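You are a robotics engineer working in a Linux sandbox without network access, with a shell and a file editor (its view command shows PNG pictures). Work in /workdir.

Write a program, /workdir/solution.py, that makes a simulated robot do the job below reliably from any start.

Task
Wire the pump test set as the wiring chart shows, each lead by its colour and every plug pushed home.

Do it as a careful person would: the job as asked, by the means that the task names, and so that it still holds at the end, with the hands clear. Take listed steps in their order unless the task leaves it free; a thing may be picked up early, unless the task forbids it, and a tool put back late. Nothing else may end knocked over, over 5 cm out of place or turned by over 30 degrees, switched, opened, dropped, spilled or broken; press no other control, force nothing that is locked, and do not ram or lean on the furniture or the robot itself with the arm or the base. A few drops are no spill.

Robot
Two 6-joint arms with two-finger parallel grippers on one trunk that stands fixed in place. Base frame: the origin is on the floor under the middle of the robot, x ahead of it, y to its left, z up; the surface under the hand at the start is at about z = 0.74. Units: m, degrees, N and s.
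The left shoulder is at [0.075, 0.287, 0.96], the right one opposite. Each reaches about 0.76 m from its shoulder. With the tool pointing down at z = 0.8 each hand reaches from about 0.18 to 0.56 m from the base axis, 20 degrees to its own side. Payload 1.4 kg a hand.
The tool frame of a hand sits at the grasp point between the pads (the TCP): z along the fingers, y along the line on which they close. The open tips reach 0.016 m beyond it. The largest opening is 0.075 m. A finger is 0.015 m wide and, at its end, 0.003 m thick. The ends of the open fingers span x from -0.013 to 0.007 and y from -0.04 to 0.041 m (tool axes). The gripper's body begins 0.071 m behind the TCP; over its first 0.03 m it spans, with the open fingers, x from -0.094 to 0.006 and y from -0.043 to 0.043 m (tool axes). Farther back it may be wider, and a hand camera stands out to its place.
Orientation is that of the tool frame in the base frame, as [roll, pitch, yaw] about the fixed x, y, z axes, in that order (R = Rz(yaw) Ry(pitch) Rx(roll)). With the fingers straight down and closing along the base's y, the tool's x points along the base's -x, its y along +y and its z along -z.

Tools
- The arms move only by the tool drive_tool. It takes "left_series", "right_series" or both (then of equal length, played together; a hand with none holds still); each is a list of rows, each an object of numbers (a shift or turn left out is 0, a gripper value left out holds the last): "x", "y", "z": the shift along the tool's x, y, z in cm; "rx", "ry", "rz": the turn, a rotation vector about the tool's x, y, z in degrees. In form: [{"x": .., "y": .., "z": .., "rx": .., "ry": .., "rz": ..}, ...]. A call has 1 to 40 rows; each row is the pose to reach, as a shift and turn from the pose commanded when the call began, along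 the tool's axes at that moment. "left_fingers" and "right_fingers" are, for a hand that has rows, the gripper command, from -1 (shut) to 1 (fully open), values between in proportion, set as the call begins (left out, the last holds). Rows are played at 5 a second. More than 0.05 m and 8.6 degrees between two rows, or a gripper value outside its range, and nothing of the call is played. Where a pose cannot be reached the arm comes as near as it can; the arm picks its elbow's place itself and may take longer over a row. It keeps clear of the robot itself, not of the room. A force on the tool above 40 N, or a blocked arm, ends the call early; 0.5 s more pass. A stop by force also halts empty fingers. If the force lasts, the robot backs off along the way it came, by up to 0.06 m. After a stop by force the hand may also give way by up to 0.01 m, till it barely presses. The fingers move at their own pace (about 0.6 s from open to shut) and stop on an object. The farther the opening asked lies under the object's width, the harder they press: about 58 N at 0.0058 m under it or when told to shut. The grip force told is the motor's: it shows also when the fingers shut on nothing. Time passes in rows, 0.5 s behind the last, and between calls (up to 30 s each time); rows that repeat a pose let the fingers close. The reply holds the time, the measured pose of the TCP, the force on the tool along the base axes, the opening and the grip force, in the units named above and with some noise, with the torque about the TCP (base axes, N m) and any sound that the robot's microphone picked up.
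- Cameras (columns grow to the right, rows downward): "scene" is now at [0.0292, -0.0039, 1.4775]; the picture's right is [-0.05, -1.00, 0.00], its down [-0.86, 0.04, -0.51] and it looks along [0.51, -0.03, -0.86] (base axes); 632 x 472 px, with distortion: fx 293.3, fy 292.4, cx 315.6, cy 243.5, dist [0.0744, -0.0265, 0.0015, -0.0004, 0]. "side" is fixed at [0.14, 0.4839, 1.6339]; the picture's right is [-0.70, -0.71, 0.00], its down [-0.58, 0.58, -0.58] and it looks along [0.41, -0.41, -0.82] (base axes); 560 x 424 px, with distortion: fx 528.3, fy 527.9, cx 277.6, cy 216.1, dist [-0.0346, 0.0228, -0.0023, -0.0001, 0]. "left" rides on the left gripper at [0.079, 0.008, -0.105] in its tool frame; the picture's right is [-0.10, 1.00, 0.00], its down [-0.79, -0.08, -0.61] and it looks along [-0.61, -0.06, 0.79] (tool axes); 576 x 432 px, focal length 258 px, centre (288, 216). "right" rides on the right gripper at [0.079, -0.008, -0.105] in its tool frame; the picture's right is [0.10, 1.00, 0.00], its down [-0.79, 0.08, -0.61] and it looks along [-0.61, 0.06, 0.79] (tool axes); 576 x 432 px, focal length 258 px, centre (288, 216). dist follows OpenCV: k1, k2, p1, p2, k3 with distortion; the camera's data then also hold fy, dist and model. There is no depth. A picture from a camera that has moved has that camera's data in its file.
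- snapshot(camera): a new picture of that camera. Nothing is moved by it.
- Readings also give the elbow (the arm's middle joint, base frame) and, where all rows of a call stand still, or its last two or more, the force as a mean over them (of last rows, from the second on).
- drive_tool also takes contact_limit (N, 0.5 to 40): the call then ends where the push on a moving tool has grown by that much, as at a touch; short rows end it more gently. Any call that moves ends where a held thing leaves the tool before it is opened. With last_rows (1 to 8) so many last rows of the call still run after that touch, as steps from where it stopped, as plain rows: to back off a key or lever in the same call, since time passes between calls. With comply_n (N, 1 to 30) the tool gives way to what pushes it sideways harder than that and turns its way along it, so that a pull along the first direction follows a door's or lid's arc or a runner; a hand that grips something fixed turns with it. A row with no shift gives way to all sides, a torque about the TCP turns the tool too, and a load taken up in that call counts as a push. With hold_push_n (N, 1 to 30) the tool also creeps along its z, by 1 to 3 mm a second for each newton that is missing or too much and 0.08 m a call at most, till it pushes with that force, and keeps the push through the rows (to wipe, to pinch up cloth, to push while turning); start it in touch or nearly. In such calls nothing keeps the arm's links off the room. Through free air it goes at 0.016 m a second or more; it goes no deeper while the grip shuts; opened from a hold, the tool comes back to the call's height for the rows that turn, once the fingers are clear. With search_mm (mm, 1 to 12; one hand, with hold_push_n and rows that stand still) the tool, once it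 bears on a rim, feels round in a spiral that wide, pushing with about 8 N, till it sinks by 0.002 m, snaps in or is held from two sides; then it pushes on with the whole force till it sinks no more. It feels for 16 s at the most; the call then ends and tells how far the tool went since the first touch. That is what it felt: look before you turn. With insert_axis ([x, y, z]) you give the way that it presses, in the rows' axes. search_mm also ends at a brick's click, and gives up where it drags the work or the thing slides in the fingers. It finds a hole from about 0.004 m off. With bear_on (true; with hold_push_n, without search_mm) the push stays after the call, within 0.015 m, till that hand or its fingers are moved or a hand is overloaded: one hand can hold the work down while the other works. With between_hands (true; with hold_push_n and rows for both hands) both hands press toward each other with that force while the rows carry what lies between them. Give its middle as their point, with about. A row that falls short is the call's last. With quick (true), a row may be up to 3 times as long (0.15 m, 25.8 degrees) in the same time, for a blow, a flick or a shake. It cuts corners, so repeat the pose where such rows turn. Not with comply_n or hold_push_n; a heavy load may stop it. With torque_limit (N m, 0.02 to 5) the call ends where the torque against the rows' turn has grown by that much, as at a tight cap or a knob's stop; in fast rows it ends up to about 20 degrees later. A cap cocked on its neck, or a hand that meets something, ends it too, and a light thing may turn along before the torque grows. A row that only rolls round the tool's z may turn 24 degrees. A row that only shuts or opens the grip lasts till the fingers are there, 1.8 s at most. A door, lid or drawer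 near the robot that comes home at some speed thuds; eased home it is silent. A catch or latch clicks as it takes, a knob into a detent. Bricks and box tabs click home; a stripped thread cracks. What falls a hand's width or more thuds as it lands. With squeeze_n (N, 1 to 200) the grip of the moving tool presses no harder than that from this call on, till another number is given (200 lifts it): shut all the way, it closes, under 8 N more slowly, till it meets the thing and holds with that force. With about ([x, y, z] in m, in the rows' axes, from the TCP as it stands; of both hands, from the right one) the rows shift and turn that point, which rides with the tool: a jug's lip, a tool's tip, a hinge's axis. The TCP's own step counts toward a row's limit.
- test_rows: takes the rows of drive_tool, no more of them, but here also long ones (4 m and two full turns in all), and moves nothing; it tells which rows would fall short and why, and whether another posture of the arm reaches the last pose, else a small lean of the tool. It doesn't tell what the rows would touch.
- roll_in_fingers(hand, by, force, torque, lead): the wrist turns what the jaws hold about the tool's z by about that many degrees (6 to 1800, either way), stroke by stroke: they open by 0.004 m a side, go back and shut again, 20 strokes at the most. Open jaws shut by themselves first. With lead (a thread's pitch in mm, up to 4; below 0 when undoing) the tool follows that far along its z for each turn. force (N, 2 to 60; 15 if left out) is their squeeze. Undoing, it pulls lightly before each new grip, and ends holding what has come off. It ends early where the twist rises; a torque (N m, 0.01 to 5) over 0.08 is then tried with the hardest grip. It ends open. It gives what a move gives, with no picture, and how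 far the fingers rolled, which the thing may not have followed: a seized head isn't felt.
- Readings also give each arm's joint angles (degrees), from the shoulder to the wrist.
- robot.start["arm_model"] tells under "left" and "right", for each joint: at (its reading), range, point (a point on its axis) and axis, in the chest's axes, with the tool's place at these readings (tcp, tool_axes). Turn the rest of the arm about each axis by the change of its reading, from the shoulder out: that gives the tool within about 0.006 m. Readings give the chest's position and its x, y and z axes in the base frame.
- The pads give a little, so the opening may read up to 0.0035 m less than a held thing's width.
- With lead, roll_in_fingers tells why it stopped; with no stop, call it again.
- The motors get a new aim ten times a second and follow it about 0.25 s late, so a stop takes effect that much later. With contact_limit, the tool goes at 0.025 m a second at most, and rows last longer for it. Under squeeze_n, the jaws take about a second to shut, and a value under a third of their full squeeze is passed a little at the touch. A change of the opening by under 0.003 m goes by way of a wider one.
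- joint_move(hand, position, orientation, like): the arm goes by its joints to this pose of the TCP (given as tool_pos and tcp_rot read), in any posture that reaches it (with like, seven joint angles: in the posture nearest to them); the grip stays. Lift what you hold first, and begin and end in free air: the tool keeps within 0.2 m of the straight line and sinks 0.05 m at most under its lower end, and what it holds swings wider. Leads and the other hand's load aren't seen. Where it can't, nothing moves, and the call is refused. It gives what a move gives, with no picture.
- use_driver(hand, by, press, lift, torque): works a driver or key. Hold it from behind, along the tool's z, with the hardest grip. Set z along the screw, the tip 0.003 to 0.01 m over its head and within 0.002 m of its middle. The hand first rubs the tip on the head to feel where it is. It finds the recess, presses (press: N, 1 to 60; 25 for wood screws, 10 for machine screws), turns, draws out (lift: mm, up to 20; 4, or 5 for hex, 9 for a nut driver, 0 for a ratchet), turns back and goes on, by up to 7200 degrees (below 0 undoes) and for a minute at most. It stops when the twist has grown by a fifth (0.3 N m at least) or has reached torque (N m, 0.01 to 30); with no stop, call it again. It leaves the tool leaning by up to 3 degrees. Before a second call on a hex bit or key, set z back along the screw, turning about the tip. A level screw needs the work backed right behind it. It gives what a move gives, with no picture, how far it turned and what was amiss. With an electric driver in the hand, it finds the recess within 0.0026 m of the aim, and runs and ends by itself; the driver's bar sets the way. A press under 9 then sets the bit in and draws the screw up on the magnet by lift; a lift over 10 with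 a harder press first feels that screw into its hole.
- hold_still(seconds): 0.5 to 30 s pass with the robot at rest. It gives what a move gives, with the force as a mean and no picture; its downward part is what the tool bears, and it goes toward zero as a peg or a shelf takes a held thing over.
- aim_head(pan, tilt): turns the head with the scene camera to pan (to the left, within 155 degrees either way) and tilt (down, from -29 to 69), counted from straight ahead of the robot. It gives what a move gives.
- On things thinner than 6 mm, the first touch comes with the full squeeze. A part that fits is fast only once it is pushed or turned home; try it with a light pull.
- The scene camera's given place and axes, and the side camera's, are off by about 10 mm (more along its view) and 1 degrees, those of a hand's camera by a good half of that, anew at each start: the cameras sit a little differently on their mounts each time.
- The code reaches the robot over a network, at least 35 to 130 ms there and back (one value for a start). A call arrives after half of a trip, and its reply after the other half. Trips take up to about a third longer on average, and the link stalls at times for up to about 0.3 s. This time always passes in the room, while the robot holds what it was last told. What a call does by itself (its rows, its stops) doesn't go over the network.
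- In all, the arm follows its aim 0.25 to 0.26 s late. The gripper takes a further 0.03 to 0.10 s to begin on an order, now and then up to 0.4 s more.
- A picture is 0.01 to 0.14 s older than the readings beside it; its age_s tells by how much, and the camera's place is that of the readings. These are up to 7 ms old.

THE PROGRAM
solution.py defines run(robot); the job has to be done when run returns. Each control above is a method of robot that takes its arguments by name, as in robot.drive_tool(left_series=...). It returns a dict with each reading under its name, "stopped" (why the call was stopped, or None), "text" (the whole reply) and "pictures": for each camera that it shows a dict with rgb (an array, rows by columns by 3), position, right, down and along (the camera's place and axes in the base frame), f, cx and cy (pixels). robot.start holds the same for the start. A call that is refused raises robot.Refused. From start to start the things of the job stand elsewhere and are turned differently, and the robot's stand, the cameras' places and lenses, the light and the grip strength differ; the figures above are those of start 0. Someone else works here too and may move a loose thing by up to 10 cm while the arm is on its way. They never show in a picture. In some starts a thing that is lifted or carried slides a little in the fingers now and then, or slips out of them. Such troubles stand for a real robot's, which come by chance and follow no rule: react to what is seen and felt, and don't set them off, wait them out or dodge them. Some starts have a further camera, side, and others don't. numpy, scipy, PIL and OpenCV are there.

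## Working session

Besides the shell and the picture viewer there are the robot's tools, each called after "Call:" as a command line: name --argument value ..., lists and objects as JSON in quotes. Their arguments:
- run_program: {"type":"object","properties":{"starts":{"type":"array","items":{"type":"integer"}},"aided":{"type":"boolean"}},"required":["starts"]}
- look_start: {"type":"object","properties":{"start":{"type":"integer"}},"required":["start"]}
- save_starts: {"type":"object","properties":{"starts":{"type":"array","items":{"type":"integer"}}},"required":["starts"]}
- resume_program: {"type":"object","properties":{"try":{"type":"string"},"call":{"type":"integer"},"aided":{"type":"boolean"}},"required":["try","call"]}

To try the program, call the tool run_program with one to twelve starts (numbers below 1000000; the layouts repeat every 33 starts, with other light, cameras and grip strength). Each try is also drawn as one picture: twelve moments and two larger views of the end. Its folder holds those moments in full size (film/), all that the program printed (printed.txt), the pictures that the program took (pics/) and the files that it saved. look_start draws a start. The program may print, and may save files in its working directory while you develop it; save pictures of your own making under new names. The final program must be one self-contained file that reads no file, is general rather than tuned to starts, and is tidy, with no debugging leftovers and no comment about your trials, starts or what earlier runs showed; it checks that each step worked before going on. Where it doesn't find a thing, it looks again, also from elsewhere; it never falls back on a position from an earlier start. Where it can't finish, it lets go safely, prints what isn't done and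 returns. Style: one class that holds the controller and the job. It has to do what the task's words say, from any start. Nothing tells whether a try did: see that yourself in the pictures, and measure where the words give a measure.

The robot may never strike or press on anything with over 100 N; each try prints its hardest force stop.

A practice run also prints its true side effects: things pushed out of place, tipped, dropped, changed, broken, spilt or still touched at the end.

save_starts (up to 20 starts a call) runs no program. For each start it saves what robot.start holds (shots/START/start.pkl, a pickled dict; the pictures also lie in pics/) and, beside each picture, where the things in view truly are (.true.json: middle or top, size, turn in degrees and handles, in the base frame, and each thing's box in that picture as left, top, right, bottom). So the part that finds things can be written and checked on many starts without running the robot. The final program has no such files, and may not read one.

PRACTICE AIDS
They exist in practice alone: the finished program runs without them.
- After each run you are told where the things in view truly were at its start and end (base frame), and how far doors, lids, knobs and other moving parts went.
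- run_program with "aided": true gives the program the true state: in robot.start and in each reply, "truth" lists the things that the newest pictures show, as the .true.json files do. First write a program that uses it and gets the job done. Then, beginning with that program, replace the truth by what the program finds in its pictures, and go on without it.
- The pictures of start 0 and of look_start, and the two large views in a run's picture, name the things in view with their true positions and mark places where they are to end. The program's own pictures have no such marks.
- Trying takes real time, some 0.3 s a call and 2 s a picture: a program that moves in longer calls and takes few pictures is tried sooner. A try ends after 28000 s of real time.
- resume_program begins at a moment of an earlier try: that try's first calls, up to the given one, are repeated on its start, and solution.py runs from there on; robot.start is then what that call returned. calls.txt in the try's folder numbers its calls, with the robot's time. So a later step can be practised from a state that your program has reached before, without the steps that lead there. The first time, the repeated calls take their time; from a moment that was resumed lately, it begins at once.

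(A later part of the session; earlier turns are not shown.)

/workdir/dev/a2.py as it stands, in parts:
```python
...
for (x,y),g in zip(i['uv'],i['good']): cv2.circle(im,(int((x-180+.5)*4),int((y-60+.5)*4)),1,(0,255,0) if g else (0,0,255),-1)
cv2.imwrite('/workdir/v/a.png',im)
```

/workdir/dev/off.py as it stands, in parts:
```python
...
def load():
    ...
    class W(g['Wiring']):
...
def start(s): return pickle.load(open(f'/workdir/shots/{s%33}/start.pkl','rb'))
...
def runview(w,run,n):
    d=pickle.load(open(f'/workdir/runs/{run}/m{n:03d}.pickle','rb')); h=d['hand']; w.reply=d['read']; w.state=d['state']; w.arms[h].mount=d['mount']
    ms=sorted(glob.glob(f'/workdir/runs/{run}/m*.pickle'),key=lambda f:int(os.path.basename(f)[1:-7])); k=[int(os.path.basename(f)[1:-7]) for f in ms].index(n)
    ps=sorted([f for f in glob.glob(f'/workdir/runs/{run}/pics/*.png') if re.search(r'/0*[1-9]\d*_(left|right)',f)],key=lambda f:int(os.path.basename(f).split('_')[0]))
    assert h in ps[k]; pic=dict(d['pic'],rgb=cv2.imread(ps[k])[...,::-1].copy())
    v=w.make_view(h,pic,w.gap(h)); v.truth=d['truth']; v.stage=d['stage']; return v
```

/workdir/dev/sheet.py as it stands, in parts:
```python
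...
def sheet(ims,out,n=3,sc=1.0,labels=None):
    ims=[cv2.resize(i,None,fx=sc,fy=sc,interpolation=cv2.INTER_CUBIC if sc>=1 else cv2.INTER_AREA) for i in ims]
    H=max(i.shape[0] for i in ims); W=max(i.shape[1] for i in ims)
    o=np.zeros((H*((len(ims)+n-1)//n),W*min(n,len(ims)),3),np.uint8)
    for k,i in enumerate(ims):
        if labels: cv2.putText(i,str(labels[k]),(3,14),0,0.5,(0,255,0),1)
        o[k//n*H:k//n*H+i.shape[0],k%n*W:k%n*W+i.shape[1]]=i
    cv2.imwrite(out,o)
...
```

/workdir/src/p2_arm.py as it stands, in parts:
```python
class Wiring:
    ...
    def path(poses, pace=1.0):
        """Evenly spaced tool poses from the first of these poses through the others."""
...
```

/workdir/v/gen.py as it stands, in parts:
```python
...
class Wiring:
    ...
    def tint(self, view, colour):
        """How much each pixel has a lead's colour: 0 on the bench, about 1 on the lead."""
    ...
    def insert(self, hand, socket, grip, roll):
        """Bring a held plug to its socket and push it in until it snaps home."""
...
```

```bash
cd /workdir && ls runs | tail -8; cut -c1-190 runs/021_start0/log.txt | grep -v " see "
```

```text
017_start9
018_start0
019_start0
020_start0
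021_start0
021_start1
021_start2
021_start3
 10 t26 boxes [ 0.5056  0.2726  0.037   0.5098  0.0123  0.0155  0.514  -0.2578  0.0106] [['+', '_'], ['P+', 'P-', 'U', 'V', 'W'], ['V', 'W', 'U']]
 27 t69 survey 17 red[352 280 y88]1.00 red[347 -200 y-91]1.00 blue[293 222 y90]1.00 blue[299 -257 y-89]1.00 yellow[371 -317 y-90]1.00 yellow[373 167 y89]1.00 black[397 -170 y-90]0.99 black[4
 27 t69 WIRE brown [442.7 -358.0 745.4 y-93.8 p-0.0] MOTOR U hand=right direct=True turn=0 tilt=37 lean=0 roll=0 cost=0.0 room=0.021 margin=16.701
 40 t87   >> Setback: the brown plug is not where it was.
 41 t88   NOT DONE
 44 t94 survey 3 brown[444 -357 y-94]1.00
 44 t94 WIRE brown [443.6 -356.9 745.5 y-93.8 p-0.0] MOTOR U hand=right direct=True turn=0 tilt=37 lean=0 roll=0 cost=0.0 room=0.021 margin=16.483
 55 t106   >> Setback: the brown plug is not where it was.
 56 t107   NOT DONE
 59 t112 survey 3 brown[444 -357 y-94]1.00
 59 t112 WIRE brown [474.8 124.0 746.0 y86.3 p0.0] CONTROLLER U hand=right direct=True turn=0 tilt=37 lean=-15 roll=0 cost=6.0 room=0.015 margin=61.978
 70 t124   >> Setback: the brown plug is not where it was.
 71 t125   NOT DONE
 74 t134 survey 3 brown[476 124 y86]0.97
 74 t134 WIRE black [418.4 311.6 746.0 y88.0 p0.0] ARRAY _ hand=left direct=True turn=0 tilt=37 lean=0 roll=0 cost=0.0 room=0.045 margin=14.291
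 84 t145      landed [8.8 -1.6 0.1 y-0.7 p0.1] tips 0.7406 [-3.0, 1.3, 4.6]
 92 t151      landed [-2.2 1.1 0.1 y-4.3 p-0.0] tips 0.7401 [-2.4, -0.6, 7.0]
 93 t152      gap 0.0114 58.4
100 t160      depth before -8.0 [-0.1 -0.4] [-2.3, -0.1, 1.6] [(0.482, 0.248, 0.785, -96.0, 88)]
101 t164      depth felt 3.9 [-2.1  0.7] [-0.9, 0.1, 4.0] [(0.494, 0.249, 0.786, -97.0, 87)]
102 t167      !! stopped in row 12 (left hand): the arm was blocked; the commanded pose is now the measured one snap [-0.6, 0.6, -2.6]
102 t167      depth 25 7.2 [-0.2  0.8] [-0.6, 0.6, -2.6] [(0.498, 0.249, 0.786, -96.0, 88)]
104 t169   done
109 t176 survey 4 black[399 -131 y-81]0.94
109 t176 WIRE black [398.8 -131.1 746.1 y-80.8 p-0.0] CONTROLLER P- hand=left direct=True turn=0 tilt=37 lean=0 roll=0 cost=0.0 room=0.074 margin=66.862
123 t194      landed [14.1 -0.7 0.2 y1.0 p0.5] tips 0.744 [-6.7, 8.7, 6.9]
130 t199      landed [6.2 -0.4 0.1 y0.0 p0.8] tips 0.7436 [-5.6, 6.5, 5.8]
140 t207      landed [0.8 1.1 0.1 y-1.0 p0.3] tips 0.7431 [-2.7, 4.1, 7.6]
141 t208      gap 0.0118 58.5
151 t218      depth before -6.7 [-0.8  0.3] [2.3, -2.4, 0.3] [(0.475, 0.059, 0.784, 91.0, 90)]
152 t222      !! None snap [0.3, 0.5, 1.2]
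152 t222      depth felt 14.4 [-0.6  1.5] [0.3, 0.5, 1.2] [(0.497, 0.06, 0.784, 94.0, 91)]
154 t224   done
155 t224 WIRE brown [443.6 -357.0 745.5 y-93.6 p-0.0] MOTOR U hand=right direct=True turn=0 tilt=37 lean=0 roll=0 cost=0.0 room=0.022 margin=16.731
166 t239   >> Setback: the brown plug is not where it was.
167 t241   NOT DONE
170 t246 survey 3 brown[444 -356 y-94]1.00
170 t246 WIRE brown [475.6 124.3 746.1 y86.2 p0.0] CONTROLLER U hand=right direct=True turn=0 tilt=37 lean=-22 roll=0 cost=18.951 room=0.003 margin=63.975
173 t253   >> Setback: the brown plug is not where it was.
173 t253   NOT DONE
177 t263 survey 4 brown[474 126 y86]0.99
177 t263 WIRE yellow [370.7 -317.3 746.2 y-90.2 p-0.0] MOTOR W hand=right direct=True turn=0 tilt=37 lean=0 roll=0 cost=0.0 room=0.1 margin=10.632
186 t276      landed [-3.4 1.6 0.0 y3.4 p0.3] tips 0.7398 [-0.2, 0.9, 6.0]
193 t281      landed [0.1 3.4 0.2 y-1.7 p0.1] tips 0.7397 [-2.1, 0.1, 7.4]
200 t286      landed [-2.2 1.4 -0.0 y1.9 p-0.3] tips 0.74 [-2.6, -0.8, 5.0]
201 t287      gap 0.0116 58.3
213 t299      settle 6 3.4 [ 0.  -0.5  0.1]
213 t299      depth before -9.1 [-0.6 -2.6] [-0.7, 0.5, -1.4] [(0.473, -0.261, 0.782, 92.0, 91)]
214 t303      depth felt 11.5 [2.  0.1] [0.7, -1.2, -0.2] [(0.494, -0.26, 0.784, 95.0, 92)]
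215 t307      !! None snap [6.5, -1.0, -4.9]
215 t307      depth 25 15.5 [1.8 0.9] [6.5, -1.0, -4.9] [(0.498, -0.26, 0.784, 95.0, 92)]
217 t310   done
223 t318 survey 5 yellow[370 105 y78]0.91
223 t318 WIRE yellow [370.1 104.8 746.1 y77.8 p0.0] CONTROLLER W hand=right direct=True turn=0 tilt=37 lean=0 roll=0 cost=0.0 room=0.069 margin=70.118
233 t332      landed [20.8 1.1 -0.2 y-0.4 p0.0] tips 0.7443 [-0.4, -0.9, 4.8]
239 t336      landed [1.4 -2.2 0.4 y-0.1 p1.2] tips 0.7471 [0.5, -0.4, 6.2]
240 t338      gap 0.0116 57.9
246 t347      !! stopped in row 5 (right hand): the arm was blocked; the commanded pose is now the measured one None [-3.2, 1.5, 0.0]
246 t347   >> Setback: the right hand was stopped in row 5 (right hand): the arm was blocked; the commanded pose is now the measured one.
246 t347   lay down
253 t354   NOT DONE
256 t362 survey 3 yellow[492 -20 y-8]1.00
256 t362 WIRE yellow [492.5 -19.6 746.3 y-8.0 p-0.0] CONTROLLER W hand=left direct=True turn=0 tilt=37 lean=0 roll=0 cost=2.955 room=0.009 margin=68.314
265 t370      landed [23.4 0.2 0.1 y0.8 p0.8] tips 0.7457 [-4.8, 1.6, 4.7]
271 t375      landed [-14.7 2.8 0.2 y1.7 p0.3] tips 0.7413 [-3.8, 3.8, 6.6]
276 t379      landed [8.6 -3.9 0.1 y-3.2 p0.3] tips 0.7434 [-3.7, 1.9, 4.8]
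286 t387      landed [15.8 -2.8 0.3 y3.9 p1.4] tips 0.7442 [-2.6, 3.0, 4.9]
287 t388   >> Setback: the fingers did not come down beside the yellow plug.
288 t389   NOT DONE
288 t389 WIRE yellow [483.2 -17.9 750.7 y-9.8 p-0.0] CONTROLLER W hand=left direct=True turn=0 tilt=37 lean=0 roll=0 cost=0.0 room=0.016 margin=69.079
303 t400      landed [5.8 0.7 -0.0 y-0.2 p1.3] tips 0.741 [-4.5, 2.7, 4.6]
314 t408      landed [2.8 -1.4 0.2 y1.8 p0.9] tips 0.7408 [-4.1, 4.2, 5.3]
315 t409      gap 0.0117 58.1
325 t417      depth before -7.2 [-0.5 -0.8] [-0.6, 0.9, -0.3] [(0.466, -0.08, 0.786, -98.0, 87)]
326 t421      depth felt 5.3 [-0.4  0.4] [5.2, -5.3, -0.6] [(0.478, -0.08, 0.787, -99.0, 87)]
327 t426      depth 25 22.1 [-1.  0.] [6.0, -5.0, -2.2] [(0.496, -0.081, 0.785, -91.0, 89)]
328 t428      !! stopped in row 11 (left hand): the force on the tool passed its limit at 40 N (the readings are from after the stop); the commanded pose is now the measured one None [-7.1, 
328 t428      depth 32 24.4 [ 3.5 -0.3] [-7.1, 6.7, -0.1] [(0.495, -0.08, 0.786, -95.0, 88)]
334 t436      depth before -6.6 [ 0.1 -4.2] [-4.9, 6.9, 0.9] [(0.465, -0.082, 0.783, -98.0, 87)]
335 t441      !! None snap [6.0, -2.9, -2.1]
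335 t441      depth felt 22.6 [-0.9 -0.1] [6.0, -2.9, -2.1] [(0.496, -0.081, 0.785, -89.0, 90)]
337 t443   done
338 t443 WIRE brown [443.5 -355.9 746.0 y-93.7 p-0.0] MOTOR U hand=right direct=True turn=0 tilt=37 lean=0 roll=0 cost=0.0 room=0.021 margin=16.479
343 t454   >> Setback: the brown plug is not where it was.
344 t456   NOT DONE
347 t461 survey 3 brown[444 -357 y-94]1.00
347 t461 WIRE red [352.4 279.6 745.6 y88.3 p0.0] ARRAY + hand=left direct=True turn=-15 tilt=37 lean=0 roll=0 cost=3.75 room=0.085 margin=20.933
360 t475      landed [0.3 -3.0 0.1 y-1.8 p-0.1] tips 0.7397 [-1.7, 0.5, 6.5]
367 t480      landed [-1.9 0.8 0.0 y-1.8 p0.0] tips 0.7396 [-1.8, -0.4, 6.2]
368 t481      gap 0.0121 58.3
371 t485   >> Setback: the ARRAY panel was not recognised.
371 t485   lay down
377 t492   NOT DONE
384 t500 survey 7 red[335 -87 y-83]1.00 red[450 330 y29]1.00
384 t500 WIRE red [450.5 329.6 745.9 y29.1 p0.0] ARRAY + hand=left direct=True turn=0 tilt=37 lean=0 roll=0 cost=0.0 room=0.04 margin=38.928
395 t510      landed [2.9 -0.2 0.2 y-0.2 p0.0] tips 0.7395 [-4.2, -0.9, 7.6]
396 t512      gap 0.0119 57.9
399 t514   >> Setback: the ARRAY panel was not recognised.
399 t514   lay down
404 t520   NOT DONE
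413 t530 survey 9 red[334 -83 y-84]1.00 red[432 299 y10]1.00
413 t530 WIRE red [432.3 299.1 746.4 y9.9 p0.0] ARRAY + hand=left direct=True turn=0 tilt=37 lean=0 roll=0 cost=0.0 room=0.043 margin=30.824
423 t540      landed [5.7 0.4 0.3 y-0.0 p0.3] tips 0.7398 [-4.7, 0.6, 9.3]
429 t544      landed [2.4 0.0 0.2 y-0.2 p0.5] tips 0.74 [-5.6, 0.3, 10.4]
430 t546      gap 0.0119 58.0
433 t547   >> Setback: the ARRAY panel was not recognised.
433 t547   lay down
438 t553   NOT DONE
447 t563 survey 9 red[335 -83 y-81]1.00 red[436 300 y11]1.00
447 t563 WIRE brown [473.9 125.8 746.0 y86.0 p0.0] CONTROLLER U hand=right direct=True turn=0 tilt=37 lean=-22 roll=0 cost=17.928 room=0.004 margin=64.016
451 t573   >> Setback: the brown plug is not where it was.
451 t573   NOT DONE
454 t582 survey 3 brown[476 124 y86]0.99
454 t582 WIRE brown [443.8 -356.8 745.7 y-93.6 p-0.0] MOTOR U hand=right direct=True turn=0 tilt=37 lean=0 roll=0 cost=0.0 room=0.02 margin=16.725
459 t592   >> Setback: the brown plug is not where it was.
460 t593   NOT DONE
463 t598 survey 3 brown[443 -356 y-94]1.00
463 t598 WIRE red [335.1 -82.7 745.3 y-81.1 p-0.0] CONTROLLER P+ hand=left direct=True turn=0 tilt=37 lean=0 roll=0 cost=0.0 room=0.105 margin=60.784
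473 t611      landed [8.0 -2.1 0.1 y-0.2 p0.0] tips 0.7424 [-3.0, 4.2, 5.5]
481 t617      landed [0.4 -0.8 0.2 y-0.1 p0.4] tips 0.7418 [-3.2, 3.8, 7.4]
482 t618      gap 0.0117 58.1
490 t627      depth before -7.1 [-0.2 -0.2] [-2.5, 0.1, 2.1] [(0.474, 0.099, 0.785, 93.0, 91)]
491 t631      depth felt 12.6 [-0.9 -0.5] [0.0, -1.1, 2.3] [(0.494, 0.1, 0.784, 95.0, 92)]
492 t635      !! None snap [0.9, -0.3, 0.5]
492 t635      depth 25 15.6 [-2.3  0.1] [0.9, -0.3, 0.5] [(0.498, 0.1, 0.784, 95.0, 92)]
494 t637   done
498 t641 survey 3 red[442 316 y14]0.97
498 t641 WIRE blue [299.2 -256.9 746.0 y-88.8 p-0.0] MOTOR V hand=right direct=True turn=15 tilt=37 lean=0 roll=0 cost=4.808 room=0.14 margin=8.942
511 t656      landed [2.6 2.5 0.4 y-1.2 p-0.6] tips 0.74 [-2.5, -0.2, 7.0]
512 t657      gap 0.0117 57.8
519 t664      depth before -7.8 [ 0.3 -0.5] [-1.2, 0.1, 1.0] [(0.477, -0.218, 0.784, 85.0, 88)]
520 t668      !! None snap [-2.1, -0.1, 0.8]
520 t668      depth felt 13.4 [-0.5  1.4] [-2.1, -0.1, 0.8] [(0.498, -0.218, 0.785, 89.0, 90)]
522 t670   done
530 t681 survey 7 blue[316 149 y88]0.87
530 t681 WIRE blue [316.5 149.0 746.0 y87.5 p0.0] CONTROLLER V hand=right direct=True turn=0 tilt=37 lean=0 roll=0 cost=0.0 room=0.105 margin=68.912
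540 t693      landed [22.0 5.2 0.2 y-2.0 p0.7] tips 0.7479 [-0.9, -1.6, 5.0]
549 t701      landed [-2.4 1.1 0.3 y-1.0 p0.7] tips 0.7468 [-1.6, -3.0, 6.7]
550 t702      gap 0.0116 58.0
559 t711      depth before -6.6 [ 0.1 -0.1] [-0.6, -0.8, 0.1] [(0.479, -0.041, 0.782, -89.0, 90)]
560 t715      !! None snap [5.1, 4.4, 1.4]
560 t715      depth felt 13.4 [-1.   4.2] [5.1, 4.4, 1.4] [(0.498, -0.04, 0.784, -87.0, 91)]
562 t717   done
563 t717 WIRE brown [443.4 -356.4 745.6 y-93.6 p-0.0] MOTOR U hand=right direct=True turn=15 tilt=37 lean=0 roll=0 cost=3.75 room=0.017 margin=35.307
572 t727   >> Setback: the brown plug is not where it was.
573 t728   NOT DONE
576 t733 survey 3 brown[441 -356 y-94]0.99
576 t733 WIRE red [441.6 316.0 746.5 y14.5 p0.0] ARRAY + hand=left direct=True turn=0 tilt=37 lean=0 roll=0 cost=0.0 room=0.048 margin=33.461
580 t740   >> Setback: the red plug is not where it was.
580 t740   NOT DONE
585 t746 survey 5 red[271 122 y96]0.98
585 t746 WIRE brown [440.9 -356.4 745.7 y-93.9 p-0.0] MOTOR U hand=right direct=True turn=15 tilt=37 lean=0 roll=0 cost=3.75 room=0.018 margin=34.894
595 t758   >> Setback: the brown plug is not where it was.
596 t758   NOT DONE
599 t764 survey 3 brown[442 -357 y-94]0.97
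599 t764 WIRE brown [441.7 -357.4 745.9 y-93.8 p-0.0] MOTOR U hand=right direct=True turn=15 tilt=37 lean=0 roll=0 cost=3.75 room=0.018 margin=35.142
611 t776   >> Setback: the brown plug is not where it was.
612 t777   NOT DONE
615 t783 survey 3 brown[440 -357 y-94]0.97
615 t783 WIRE brown [439.7 -357.4 746.0 y-94.3 p-0.0] MOTOR U hand=right direct=True turn=15 tilt=37 lean=0 roll=0 cost=3.75 room=0.019 margin=34.507
628 t796   >> Setback: the brown plug is not where it was.
629 t797   NOT DONE
632 t801 survey 3 brown[438 -357 y-95]0.99
```

```bash
cd /workdir && sed -n 1,45p runs/021_start0/log.txt | cut -c1-170; ls runs/021_start0 | head -30 | tr '\n' ' '; ls runs/021_start0/pics | head -20 | tr '\n' ' '; cat dev/off.py dev/sheet.py
```

```text
 10 t26 boxes [ 0.5056  0.2726  0.037   0.5098  0.0123  0.0155  0.514  -0.2578  0.0106] [['+', '_'], ['P+', 'P-', 'U', 'V', 'W'], ['V', 'W', 'U']]
 27 t69 survey 17 red[352 280 y88]1.00 red[347 -200 y-91]1.00 blue[293 222 y90]1.00 blue[299 -257 y-89]1.00 yellow[371 -317 y-90]1.00 yellow[373 167 y89]1.00 black[397 -1
 27 t69 WIRE brown [442.7 -358.0 745.4 y-93.8 p-0.0] MOTOR U hand=right direct=True turn=0 tilt=37 lean=0 roll=0 cost=0.0 room=0.021 margin=16.701
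 31 t80      see 31 [439.1 -361.6 744.9 y-93.6 p-0.0] in tool [16.9 -1.8 74. ] 0.98 sw -0.19
 33 t82      see 33 [439.3 -362.0 745.9 y-93.9 p-0.0] in tool [-5.3  0.1 43.3] 0.80 sw -0.29
 40 t87      see 40 [442.7 -333.3 752.5 y-92.0 p-0.0] in tool [ 4.5 -1.3  7.4] 0.33 sw -0.31
 40 t87   >> Setback: the brown plug is not where it was.
 41 t88   NOT DONE
 44 t94 survey 3 brown[444 -357 y-94]1.00
 44 t94 WIRE brown [443.6 -356.9 745.5 y-93.8 p-0.0] MOTOR U hand=right direct=True turn=0 tilt=37 lean=0 roll=0 cost=0.0 room=0.021 margin=16.483
 47 t100      see 47 [439.2 -361.1 745.1 y-93.6 p-0.0] in tool [10.   3.6 80.1] 0.98 sw -0.21
 49 t101      see 49 [439.9 -361.8 746.7 y-93.7 p-0.0] in tool [-7.3 -1.  43.3] 0.73 sw -0.33
 55 t106      see 55 [443.1 -337.1 752.0 y-91.7 p-0.0] in tool [1.2 0.2 9.3] 0.30 sw -0.33
 55 t106   >> Setback: the brown plug is not where it was.
 56 t107   NOT DONE
 59 t112 survey 3 brown[444 -357 y-94]1.00
 59 t112 WIRE brown [474.8 124.0 746.0 y86.3 p0.0] CONTROLLER U hand=right direct=True turn=0 tilt=37 lean=-15 roll=0 cost=6.0 room=0.015 margin=61.978
 62 t118      see 62 [475.6 140.0 745.7 y86.4 p0.0] in tool [13.5 41.7 83.7] 0.82 sw 0.10
 65 t121      see 65 [478.6 143.2 746.4 y84.4 p0.0] in tool [-5.2  0.6 42.6] 0.59 sw 0.39
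 70 t124      see 70 [476.0 127.9 751.3 y83.0 p0.0] in tool [-3.1  2.7 16.7] 0.35 sw 0.06
 70 t124   >> Setback: the brown plug is not where it was.
 71 t125   NOT DONE
 74 t134 survey 3 brown[476 124 y86]0.97
 74 t134 WIRE black [418.4 311.6 746.0 y88.0 p0.0] ARRAY _ hand=left direct=True turn=0 tilt=37 lean=0 roll=0 cost=0.0 room=0.045 margin=14.291
 77 t139      see 77 [415.4 313.6 745.3 y87.5 p0.0] in tool [10.1 -1.  76.6] 0.89 sw -0.11
 79 t141      see 79 [413.6 313.1 746.0 y88.2 p0.0] in tool [-4.8  3.2 42. ] 0.83 sw -0.93
 84 t145      see 84 [413.5 303.9 747.0 y88.9 p0.0] in tool [-12.    1.8  19.5] 0.75 sw -0.20
 84 t145      landed [8.8 -1.6 0.1 y-0.7 p0.1] tips 0.7406 [-3.0, 1.3, 4.6]
 92 t151      see 92 [413.9 306.3 746.5 y93.1 p0.0] in tool [-20.9   0.9  26.2] 0.69 sw -0.52
 92 t151      landed [-2.2 1.1 0.1 y-4.3 p-0.0] tips 0.7401 [-2.4, -0.6, 7.0]
 93 t152      gap 0.0114 58.4
 96 t156      see 96 [508.9 274.4 786.2 y1.5 p-1.4] in tool [-46.2  23.2  79.1] 1.00 sw -0.08
 97 t156      see 97 [457.0 250.1 813.6 y2.7 p-1.3] in tool [-21.1  -0.1  25.2] 0.25 sw -0.28
 99 t159      see 99 [509.0 275.2 786.1 y1.5 p-1.5] in tool [-38.3  20.7  42.6] 0.77 sw -0.12
100 t160      depth before -8.0 [-0.1 -0.4] [-2.3, -0.1, 1.6] [(0.482, 0.248, 0.785, -96.0, 88)]
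101 t164      depth felt 3.9 [-2.1  0.7] [-0.9, 0.1, 4.0] [(0.494, 0.249, 0.786, -97.0, 87)]
102 t167      !! stopped in row 12 (left hand): the arm was blocked; the commanded pose is now the measured one snap [-0.6, 0.6, -2.6]
102 t167      depth 25 7.2 [-0.2  0.8] [-0.6, 0.6, -2.6] [(0.498, 0.249, 0.786, -96.0, 88)]
104 t169   done
109 t176 survey 4 black[399 -131 y-81]0.94
109 t176 WIRE black [398.8 -131.1 746.1 y-80.8 p-0.0] CONTROLLER P- hand=left direct=True turn=0 tilt=37 lean=0 roll=0 cost=0.0 room=0.074 margin=66.862
112 t185      see 112 [397.4 -146.0 745.4 y-81.6 p-0.0] in tool [ -0.3 -21.3  84.6] 0.95 sw -0.27
114 t187      see 114 [398.7 -152.2 746.6 y-80.8 p-0.0] in tool [-10.1   1.3  45.8] 0.85 sw 0.13
123 t194      see 123 [396.8 -139.9 750.3 y-81.6 p-0.0] in tool [-6.2 -1.2 15.6] 0.93 sw -0.31
123 t194      landed [14.1 -0.7 0.2 y1.0 p0.5] tips 0.744 [-6.7, 8.7, 6.9]
calls.txt film film.png log.txt m003.pickle m005.pickle m008.pickle m010.pickle m012.pickle m014.pickle m016.pickle m018.pickle m021.pickle m023.pickle m025.pickle m027.pickle m031.pickle m033.pickle m040.pickle m044.pickle m047.pickle m049.pickle m055.pickle m059.pickle m062.pickle m065.pickle m070.pickle m074.pickle m077.pickle m079.pickle 000_left.json 000_left.png 000_right.json 000_right.png 000_scene.json 000_scene.png 000_side.json 000_side.png 004_left.json 004_left.png 006_left.json 006_left.png 010_right.json 010_right.png 013_right.json 013_right.png 015_right.json 015_right.png 018_right.json 018_right.png """offline harness"""
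import sys,glob,pickle,time,re,os,types; sys.path.insert(0,'/workdir/dev')
import numpy as np, cv2
from sheet import sheet
np.set_printoptions(precision=4,suppress=True,linewidth=170)
def load():
    code=''.join(open(p).read() for p in sorted(glob.glob('/workdir/src/p*.py')))
    open('/workdir/v/gen.py','w').write(code)
    g={}; exec(compile(code,'/workdir/v/gen.py','exec'),g)
    class W(g['Wiring']):
        def __init__(s,st): super().__init__(types.SimpleNamespace(start=st))
        def view(s,f):
            d=pickle.load(open(f,'rb')); h=os.path.basename(f).split('_')[1]; s.reply=d['read']
            v=s.make_view(h,d['pic'],s.gap(h)); v.truth=d['snap'].get('truth'); return v
    g['W']=W; return g
def start(s): return pickle.load(open(f'/workdir/shots/{s%33}/start.pkl','rb'))
def overlay(v,dbg,box=None,sc=3,gam=0.7):
    px,n,r,found,vis,sw=dbg
    if box is None:
        lo=np.clip(px.min(0)-12,0,[560,420]).astype(int); hi=np.clip(px.max(0)+12,lo+8,[576,432]).astype(int); box=(*lo,*hi)
    im=np.clip((v.rgb[...,::-1]/255)**gam*270,0,255).astype(np.uint8)
    z=cv2.resize(im[box[1]:box[3],box[0]:box[2]],None,fx=sc,fy=sc,interpolation=cv2.INTER_CUBIC)
    for p,nn,rr,f,vv in zip(px,n,r,found,vis):
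        q=tuple(((p-box[:2]+.5)*sc).astype(int)); 
        cv2.circle(z,q,1,(0,255,0) if f and abs(rr)<.9 else (0,0,255) if vv else (255,128,0),-1)
    return z
def runview(w,run,n):
    d=pickle.load(open(f'/workdir/runs/{run}/m{n:03d}.pickle','rb')); h=d['hand']; w.reply=d['read']; w.state=d['state']; w.arms[h].mount=d['mount']
    ms=sorted(glob.glob(f'/workdir/runs/{run}/m*.pickle'),key=lambda f:int(os.path.basename(f)[1:-7])); k=[int(os.path.basename(f)[1:-7]) for f in ms].index(n)
    ps=sorted([f for f in glob.glob(f'/workdir/runs/{run}/pics/*.png') if re.search(r'/0*[1-9]\d*_(left|right)',f)],key=lambda f:int(os.path.basename(f).split('_')[0]))
    assert h in ps[k]; pic=dict(d['pic'],rgb=cv2.imread(ps[k])[...,::-1].copy())
    v=w.make_view(h,pic,w.gap(h)); v.truth=d['truth']; v.stage=d['stage']; return v
import sys, cv2, numpy as np, pickle
def load(f):
    if f.endswith('.pkl'): return pickle.load(open(f,'rb'))['pic']['rgb'][...,::-1].copy()
    return cv2.imread(f)
def sheet(ims,out,n=3,sc=1.0,labels=None):
    ims=[cv2.resize(i,None,fx=sc,fy=sc,interpolation=cv2.INTER_CUBIC if sc>=1 else cv2.INTER_AREA) for i in ims]
    H=max(i.shape[0] for i in ims); W=max(i.shape[1] for i in ims)
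    o=np.zeros((H*((len(ims)+n-1)//n),W*min(n,len(ims)),3),np.uint8)
    for k,i in enumerate(ims):
        if labels: cv2.putText(i,str(labels[k]),(3,14),0,0.5,(0,255,0),1)
        o[k//n*H:k//n*H+i.shape[0],k%n*W:k%n*W+i.shape[1]]=i
    cv2.imwrite(out,o)
if __name__=='__main__':
    out,n,sc=sys.argv[1],int(sys.argv[2]),float(sys.argv[3]); fs=sys.argv[4:]
    sheet([load(f) for f in fs],out,n,sc,[f.split('/')[-1] for f in fs])
```

```bash
cd /workdir && cat > dev/rv.py <<'E'
"""python3 dev/rv.py run ncols scale n1 n2 ... -> v/a.png of the raw pictures"""
import sys,glob,os,re,cv2,numpy as np; sys.path.insert(0,'/workdir/dev')
from sheet import sheet
def picfile(run,n):
    ms=sorted(int(os.path.basename(f)[1:-7]) for f in glob.glob(f'/workdir/runs/{run}/m*.pickle'))
    ps=sorted([f for f in glob.glob(f'/workdir/runs/{run}/pics/*.png') if re.search(r'/0*[1-9]\d*_(left|right)',f)],key=lambda f:int(os.path.basename(f).split('_')[0]))
    return ps[ms.index(n)]
if __name__=='__main__':
    run,nc,sc=sys.argv[1],int(sys.argv[2]),float(sys.argv[3]); ns=[int(a) for a in sys.argv[4:]]
    sheet([np.clip((cv2.imread(picfile(run,n))/255)**.8*265,0,255).astype(np.uint8) for n in ns],'/workdir/v/a.png',nc,sc,ns)
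E
python3 dev/rv.py 021_start0 3 0.9 31 33 40 65 70 97; grep -n "see 3[67][0-9]\|see 39[0-9]" runs/021_start0/log.txt | cut -c1-150
```

```text
148:360 t475      see 360 [349.9 284.1 746.2 y89.3 p0.0] in tool [-17.6   9.1  23.6] 0.92 sw -0.12
150:367 t480      see 367 [349.5 286.4 746.1 y90.8 p0.0] in tool [-19.7   6.1  25.2] 0.81 sw 0.01
153:371 t485      see 371 None in tool None 1.00 sw 0.01
161:395 t510      see 395 [449.9 328.9 745.8 y28.7 p0.0] in tool [-15.6   0.5  22.4] 0.96 sw -0.49
164:399 t514      see 399 None in tool None 1.00 sw -0.49
```

View /workdir/v/a.png

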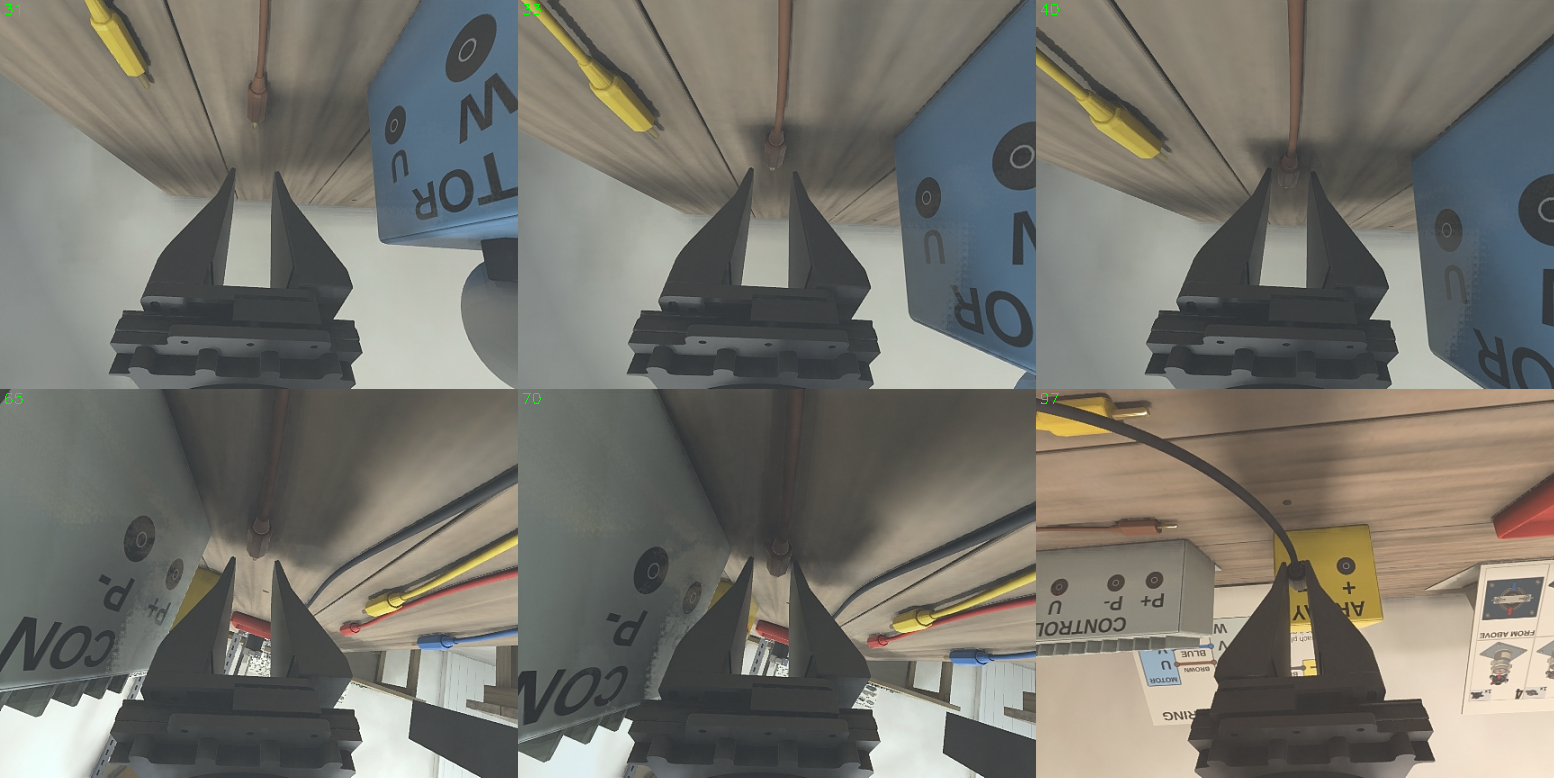

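```bash
cd /workdir && cat > dev/b1.py <<'E'
from off import *
globals().update(load())
w=W(start(0)); ims=[]
for n,c in ((33,'brown'),(40,'brown'),(65,'brown'),(70,'brown'),(84,'black'),(97,'black')):
    v=runview(w,'021_start0',n); t=w.tint(v,c); b=(240,110,340,230)
    cr=lambda a:a[b[1]:b[3],b[0]:b[2]]
    rgb=cr(v.rgb); im=np.clip((rgb[...,::-1]-rgb.min())/(np.percentile(rgb,99)-rgb.min())*255,0,255).astype(np.uint8)
    ims.append([im,cv2.cvtColor(np.clip(cr(t)*160+50,0,255).astype(np.uint8),cv2.COLOR_GRAY2BGR)])
    print(n,v.wood,rgb.reshape(-1,3).min(0))
sheet([i[0] for i in ims]+[i[1] for i in ims],'/workdir/v/a.png',6,2.6)
E
cd dev && python3 b1.py
```

```text
33 [0.0616 0.158 ] [30. 27. 22.]
40 [0.0626 0.1599] [28. 29. 25.]
65 [0.0777 0.1594] [23. 20. 11.]
70 [0.0853 0.169 ] [23. 21. 14.]
84 [0.2354 0.2749] [33. 29. 20.]
97 [0.2344 0.2834] [34. 27.  0.]
```

View /workdir/v/a.png

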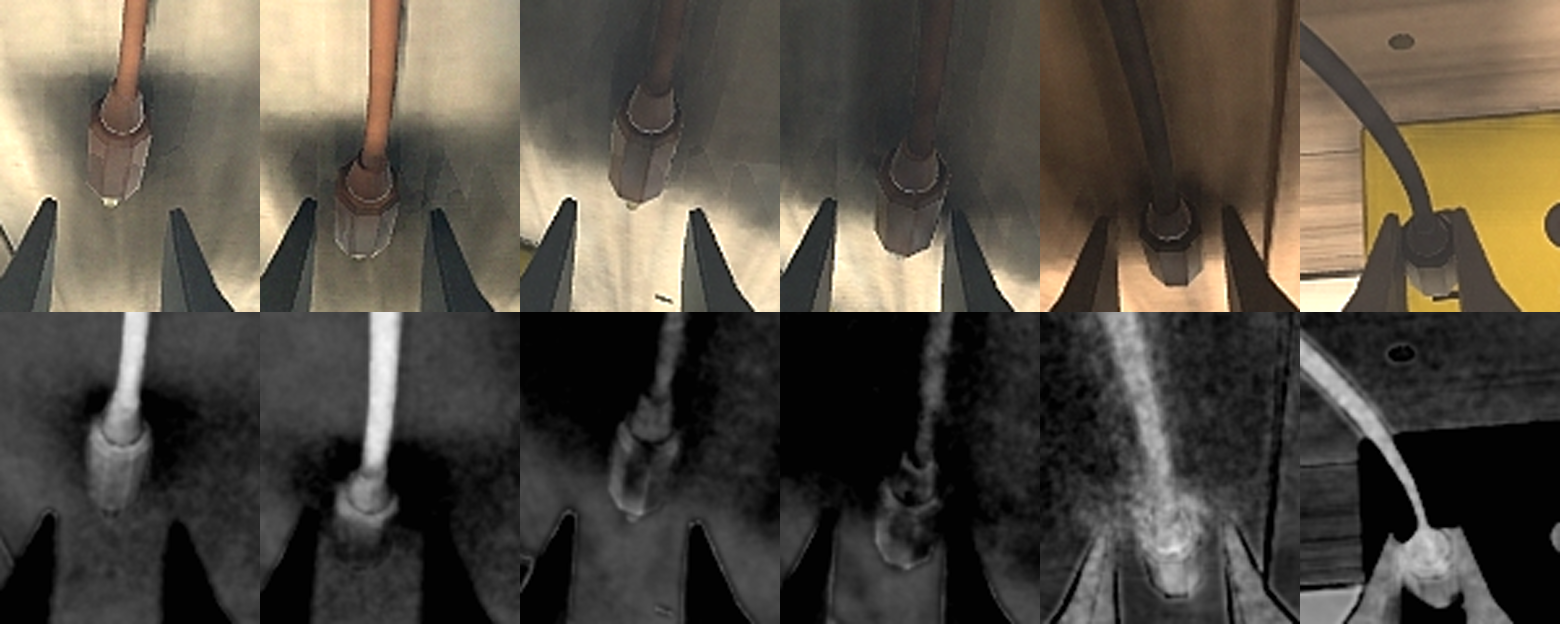

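```bash
cd /workdir && for s in 1 2 3; do echo == $s; grep -E ">>|!!|WIRE|lay down" runs/021_start$s/log.txt | grep -v "None snap" | sed -e 's/; the commanded pose is now the measured one//; s/direct=True//; s/ p-\?0.0\]/]/; s/(the readings are from after the stop)//; s/tilt=37 //; s/cost=[0-9.]* //; s/margin=.*//' | cut -c1-140 | head -60; done
```

```text
== 1
 25 t67 WIRE brown [507.7 -292.2 746.1 y-85.2] MOTOR U hand=right  turn=15 lean=15 roll=0 room=0.01 
 69 t124      !! stopped in row 11 (right hand): the arm was blocked None [-1.6, -0.2, -1.6]
 70 t127      !! stopped in row 10 (right hand): the arm was blocked None [-7.5, 1.5, -1.7]
 93 t154   >> Setback: the brown plug did not go into its socket.
 93 t154   lay down
 97 t159      !! stopped in row 1 (right hand): the force on the tool passed its limit at 40 N  None [-0.6, -0.5, -0.3]
105 t168 WIRE black [441.1 279.1 745.8 y92.6] ARRAY _ hand=left  turn=-15 lean=0 roll=0 room=0.03 
133 t193   >> Setback: the black plug is not where it was.
138 t203 WIRE black [441.3 281.0 745.5 y93.0] ARRAY _ hand=left  turn=-15 lean=0 roll=0 room=0.03 
174 t234   >> Setback: the fingers did not come down beside the black plug.
175 t235 WIRE black [437.9 245.2 746.4 y94.8] ARRAY _ hand=left  turn=-15 lean=0 roll=0 room=0.034 
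177 t236 WIRE black [439.3 275.7 746.4 y94.6] ARRAY _ hand=left  turn=-15 lean=0 roll=0 room=0.031 
209 t262   >> Setback: the ARRAY panel was not recognised.
209 t262   lay down
227 t286 WIRE yellow [385.6 -358.9 746.8 y-89.8] MOTOR W hand=right  turn=0 lean=0 roll=0 room=0.1 
243 t302   >> Setback: the yellow plug is not where it was.
247 t309 WIRE brown [442.1 -304.0 746.2 y-2.7] MOTOR U hand=right  turn=0 lean=0 roll=0 room=0.075 
270 t330      !! stopped in row 3 (right hand): the force on the tool passed its limit at 40 N  None [-1.9, 0.6, 1.0]
270 t330   >> Setback: the right hand was stopped in row 3 (right hand): the force on the tool passed its limit at 40 N .
271 t331 WIRE brown [457.3 0.9 745.7 y66.2] CONTROLLER U hand=right  turn=0 lean=0 roll=0 room=0.029 
273 t334 WIRE brown [489.2 27.9 746.7 y47.5] CONTROLLER U hand=left  turn=0 lean=-8 roll=0 room=0.021 
311 t379 WIRE brown [448.4 -313.3 745.4 y-20.3] MOTOR U hand=right  turn=0 lean=0 roll=0 room=0.067 
321 t389      !! stopped in row 2 (right hand): the force on the tool passed its limit at 40 N  None [-1.0, 0.4, 0.9]
321 t389   >> Setback: the right hand was stopped in row 2 (right hand): the force on the tool passed its limit at 40 N .
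322 t391 WIRE red [352.2 225.6 745.9 y90.9] ARRAY + hand=left  turn=-15 lean=0 roll=0 room=0.117 
356 t431 WIRE red [387.2 -121.6 746.9 y-85.9] CONTROLLER P+ hand=left  turn=0 lean=0 roll=0 room=0.05 
359 t439   >> Setback: the red plug is not where it was.
364 t450 WIRE red [371.6 -131.1 746.1 y-85.0] CONTROLLER P+ hand=left  turn=0 lean=0 roll=0 room=0.066 
367 t458 WIRE red [353.4 -149.2 745.9 y-85.1] CONTROLLER P+ hand=left  turn=0 lean=0 roll=0 room=0.086 
400 t493 WIRE yellow [389.9 -358.2 746.5 y-90.7] MOTOR W hand=right  turn=0 lean=0 roll=0 room=0.095 
421 t516   >> Setback: the yellow plug is not where it was.
425 t522 WIRE black [458.0 -174.7 745.8 y-77.3] CONTROLLER P- hand=left  turn=0 lean=0 roll=0 room=0.018 
428 t530 WIRE black [476.1 -180.1 746.8 y-69.7] CONTROLLER P- hand=left  turn=0 lean=0 roll=0 room=0.017 
464 t566 WIRE blue [338.0 -342.7 745.2 y-88.1] MOTOR V hand=right  turn=0 lean=0 roll=0 room=0.151 
499 t606      !! stopped in row 11 (right hand): the arm was blocked snap [-2.6, 0.2, -0.2]
505 t614 WIRE blue [325.6 95.3 745.5 y91.3] CONTROLLER V hand=right  turn=0 lean=0 roll=0 room=0.101 
508 t622   >> Setback: the blue plug is not where it was.
511 t630 WIRE blue [324.5 95.1 745.3 y92.2] CONTROLLER V hand=right  turn=0 lean=0 roll=0 room=0.101 
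514 t638   >> Setback: the blue plug is not where it was.
517 t646 WIRE blue [324.9 94.6 745.5 y92.0] CONTROLLER V hand=right  turn=0 lean=0 roll=0 room=0.101 
549 t684 WIRE yellow [387.9 -358.3 746.5 y-91.9] MOTOR W hand=right  turn=0 lean=0 roll=0 room=0.052 
569 t703   >> Setback: the MOTOR panel was not recognised.
569 t703   lay down
582 t718 WIRE yellow [376.7 60.5 745.4 y85.6] CONTROLLER W hand=right  turn=0 lean=0 roll=0 room=0.063 
585 t724   >> Setback: the yellow plug is not where it was.
588 t732 WIRE yellow [454.8 -346.8 746.3 y-37.1] MOTOR W hand=right  turn=0 lean=0 roll=0 room=0.056 
617 t759   >> Setback: the MOTOR panel was not recognised.
617 t759   lay down
620 t763      !! stopped in row 5 (right hand): the force on the tool passed its limit at 40 N  None [-2.9, -0.9, 2.1]
== 2
 23 t59 WIRE brown [395.6 -315.8 745.5 y-77.5] MOTOR U hand=right  turn=0 lean=0 roll=0 room=0.019 
 33 t74   >> Setback: the brown plug is not where it was.
 37 t81 WIRE black [419.6 281.2 746.5 y83.0] ARRAY _ hand=left  turn=0 lean=-15 roll=0 room=0.017 
 79 t137 WIRE black [415.6 -176.3 746.2 y-68.8] CONTROLLER P- hand=left  turn=0 lean=8 roll=0 room=0.018 
110 t173 WIRE brown [394.7 -315.5 745.7 y-77.4] MOTOR U hand=right  turn=0 lean=0 roll=0 room=0.02 
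124 t191   >> Setback: the brown plug is not where it was.
128 t197 WIRE brown [395.2 -317.7 745.5 y-78.0] MOTOR U hand=right  turn=0 lean=0 roll=0 room=0.02 
136 t207   >> Setback: the brown plug is not where it was.
140 t213 WIRE red [325.6 319.5 745.6 y84.0] ARRAY + hand=left  turn=0 lean=0 roll=0 room=0.059 
152 t229   >> Setback: the ARRAY panel was not recognised.
152 t229   lay down
164 t244 WIRE red [385.2 302.4 745.5 y47.1] ARRAY + hand=left  turn=0 lean=0 roll=0 room=0.045 
189 t268   >> Setback: the ARRAY panel was not recognised.
189 t268   lay down
203 t285 WIRE yellow [307.4 -353.9 745.9 y-91.6] MOTOR W hand=right  turn=0 lean=0 roll=0 room=0.098 
230 t325      !! stopped in row 12 (right hand): the arm was blocked snap [-6.3, -1.5, 0.5]
236 t333 WIRE yellow [309.4 56.7 745.6 y80.8] CONTROLLER W hand=right  turn=0 lean=0 roll=0 room=0.068 
259 t363      !! stopped in row 3 (right hand): the arm was blocked None [0.5, 4.1, 0.2]
259 t363   >> Setback: the right hand was stopped in row 3 (right hand): the arm was blocked.
259 t363   lay down
265 t371      !! stopped in row 3 (right hand): the held thing left the tool None [0.4, 0.2, 0.9]
== 3
 27 t72 WIRE yellow [357.3 -337.4 746.1 y-92.5] MOTOR W hand=right  turn=0 lean=0 roll=0 room=0.056 
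 57 t104   >> Setback: the fingers did not come down beside the yellow plug.
 58 t106 WIRE red [290.2 199.2 745.9 y120.8] ARRAY + hand=right  turn=0 lean=0 roll=20 room=0.051 
104 t162 WIRE red [414.9 -134.0 746.0 y-67.3] CONTROLLER P+ hand=left  turn=0 lean=0 roll=0 room=0.014 
108 t172 WIRE red [424.7 -163.2 747.0 y-66.8] CONTROLLER P+ hand=left  turn=0 lean=8 roll=0 room=0.022 
141 t208 WIRE yellow [355.1 -340.5 748.4 y-93.3] MOTOR W hand=right  turn=0 lean=0 roll=0 room=0.059 
163 t245      !! stopped in row 12 (right hand): the arm was blocked snap [-4.4, 0.6, -2.4]
170 t254 WIRE yellow [428.9 38.0 746.9 y55.8] CONTROLLER W hand=left  turn=0 lean=0 roll=0 room=0.006 
228 t311 WIRE black [378.5 247.6 746.0 y87.1] ARRAY _ hand=right  turn=0 lean=0 roll=10 room=0.022 
231 t322 WIRE black [393.1 270.2 746.2 y55.4] ARRAY _ hand=left  turn=0 lean=0 roll=0 room=0.02 
236 t334   >> Setback: the black plug is not where it was.
256 t361 WIRE brown [397.5 -343.1 745.9 y-88.9] MOTOR U hand=right direct=False turn=180 tilt=10 lean=0 roll=0 room=0.004 
301 t403   >> Setback: the fingers did not close on the brown plug alone.
320 t431 WIRE brown [387.2 -351.9 755.5 y-94.8] MOTOR U hand=right  turn=15 lean=8 roll=0 room=0.011 
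335 t449   >> Setback: the brown plug is not where it was.
345 t463 WIRE brown [392.4 137.1 746.0 y90.4] CONTROLLER U hand=right  turn=0 lean=0 roll=0 room=0.017 
350 t471   >> Setback: the brown plug is not where it was.
354 t481 WIRE brown [394.1 -349.0 747.0 y-89.0] MOTOR U hand=right  turn=15 lean=0 roll=0 room=0.007 
369 t498   >> Setback: the brown plug is not where it was.
373 t505 WIRE black [344.2 -190.0 745.8 y-66.4] ARRAY _ hand=left  turn=0 lean=0 roll=0 room=0.062 
390 t525   >> Setback: the black plug is not where it was.
410 t557 WIRE brown [397.5 133.4 745.4 y81.5] CONTROLLER U hand=right  turn=0 lean=0 roll=0 room=0.012 
416 t567   >> Setback: the brown plug is not where it was.
432 t593 WIRE blue [244.0 -372.1 745.3 y-93.1] MOTOR V hand=right  turn=0 lean=0 roll=0 room=0.123 
462 t630 WIRE blue [272.0 84.4 746.0 y87.1] CONTROLLER V hand=right  turn=0 lean=0 roll=0 room=0.109 
495 t674      !! stopped in row 13 (right hand): the arm was blocked snap [-1.4, -0.2, -2.5]
498 t677 WIRE black [344.6 -189.7 746.0 y-65.3] ARRAY _ hand=left  turn=0 lean=0 roll=0 room=0.064 
509 t692   >> Setback: the black plug is not where it was.
520 t710 WIRE brown [400.5 -349.2 746.1 y-88.0] MOTOR U hand=right direct=False turn=-15 tilt=10 lean=0 roll=0 room=0.007 
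531 t724   lay down
556 t756 WIRE black [342.4 -222.5 746.5 y-108.1] CONTROLLER P- hand=left  turn=15 lean=0 roll=0 room=0.027 
578 t792 WIRE black [335.8 -220.8 746.6 y-78.0] CONTROLLER P- hand=left  turn=0 lean=0 roll=0 room=0.056 
587 t803   >> Setback: the black plug is not where it was.
607 t838 WIRE black [390.2 249.1 745.7 y54.9] ARRAY _ hand=left  turn=0 lean=0 roll=0 room=0.022 
623 t857   >> Setback: the ARRAY panel was not recognised.
623 t857   lay down
647 t890 WIRE black [407.9 205.1 746.2 y16.0] ARRAY _ hand=left  turn=0 lean=0 roll=0 room=0.028 
683 t924   >> Setback: the fingers did not come down beside the black plug.
702 t951 WIRE black [334.5 -191.3 745.9 y-76.8] CONTROLLER P- hand=left  turn=0 lean=0 roll=0 room=0.059 
715 t967   >> Setback: the black plug is not where it was.
735 t1002 WIRE black [400.3 200.4 745.4 y17.6] ARRAY _ hand=left  turn=0 lean=0 roll=0 room=0.037 
763 t1026   >> Setback: the fingers did not come down beside the black plug.
782 t1057 WIRE black [330.5 -196.9 746.0 y-74.1] CONTROLLER P- hand=left  turn=0 lean=0 roll=0 room=0.066 
792 t1071   >> Setback: the black plug is not where it was.
```

```bash
cd /workdir && python3 dev/rv.py 021_start0 3 0.8 371 399 244 265 271 276 2>&1 | tail -1; ls runs/021_start0/m24*
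```

```text
runs/021_start0/m243.pickle
runs/021_start0/m244.pickle
```

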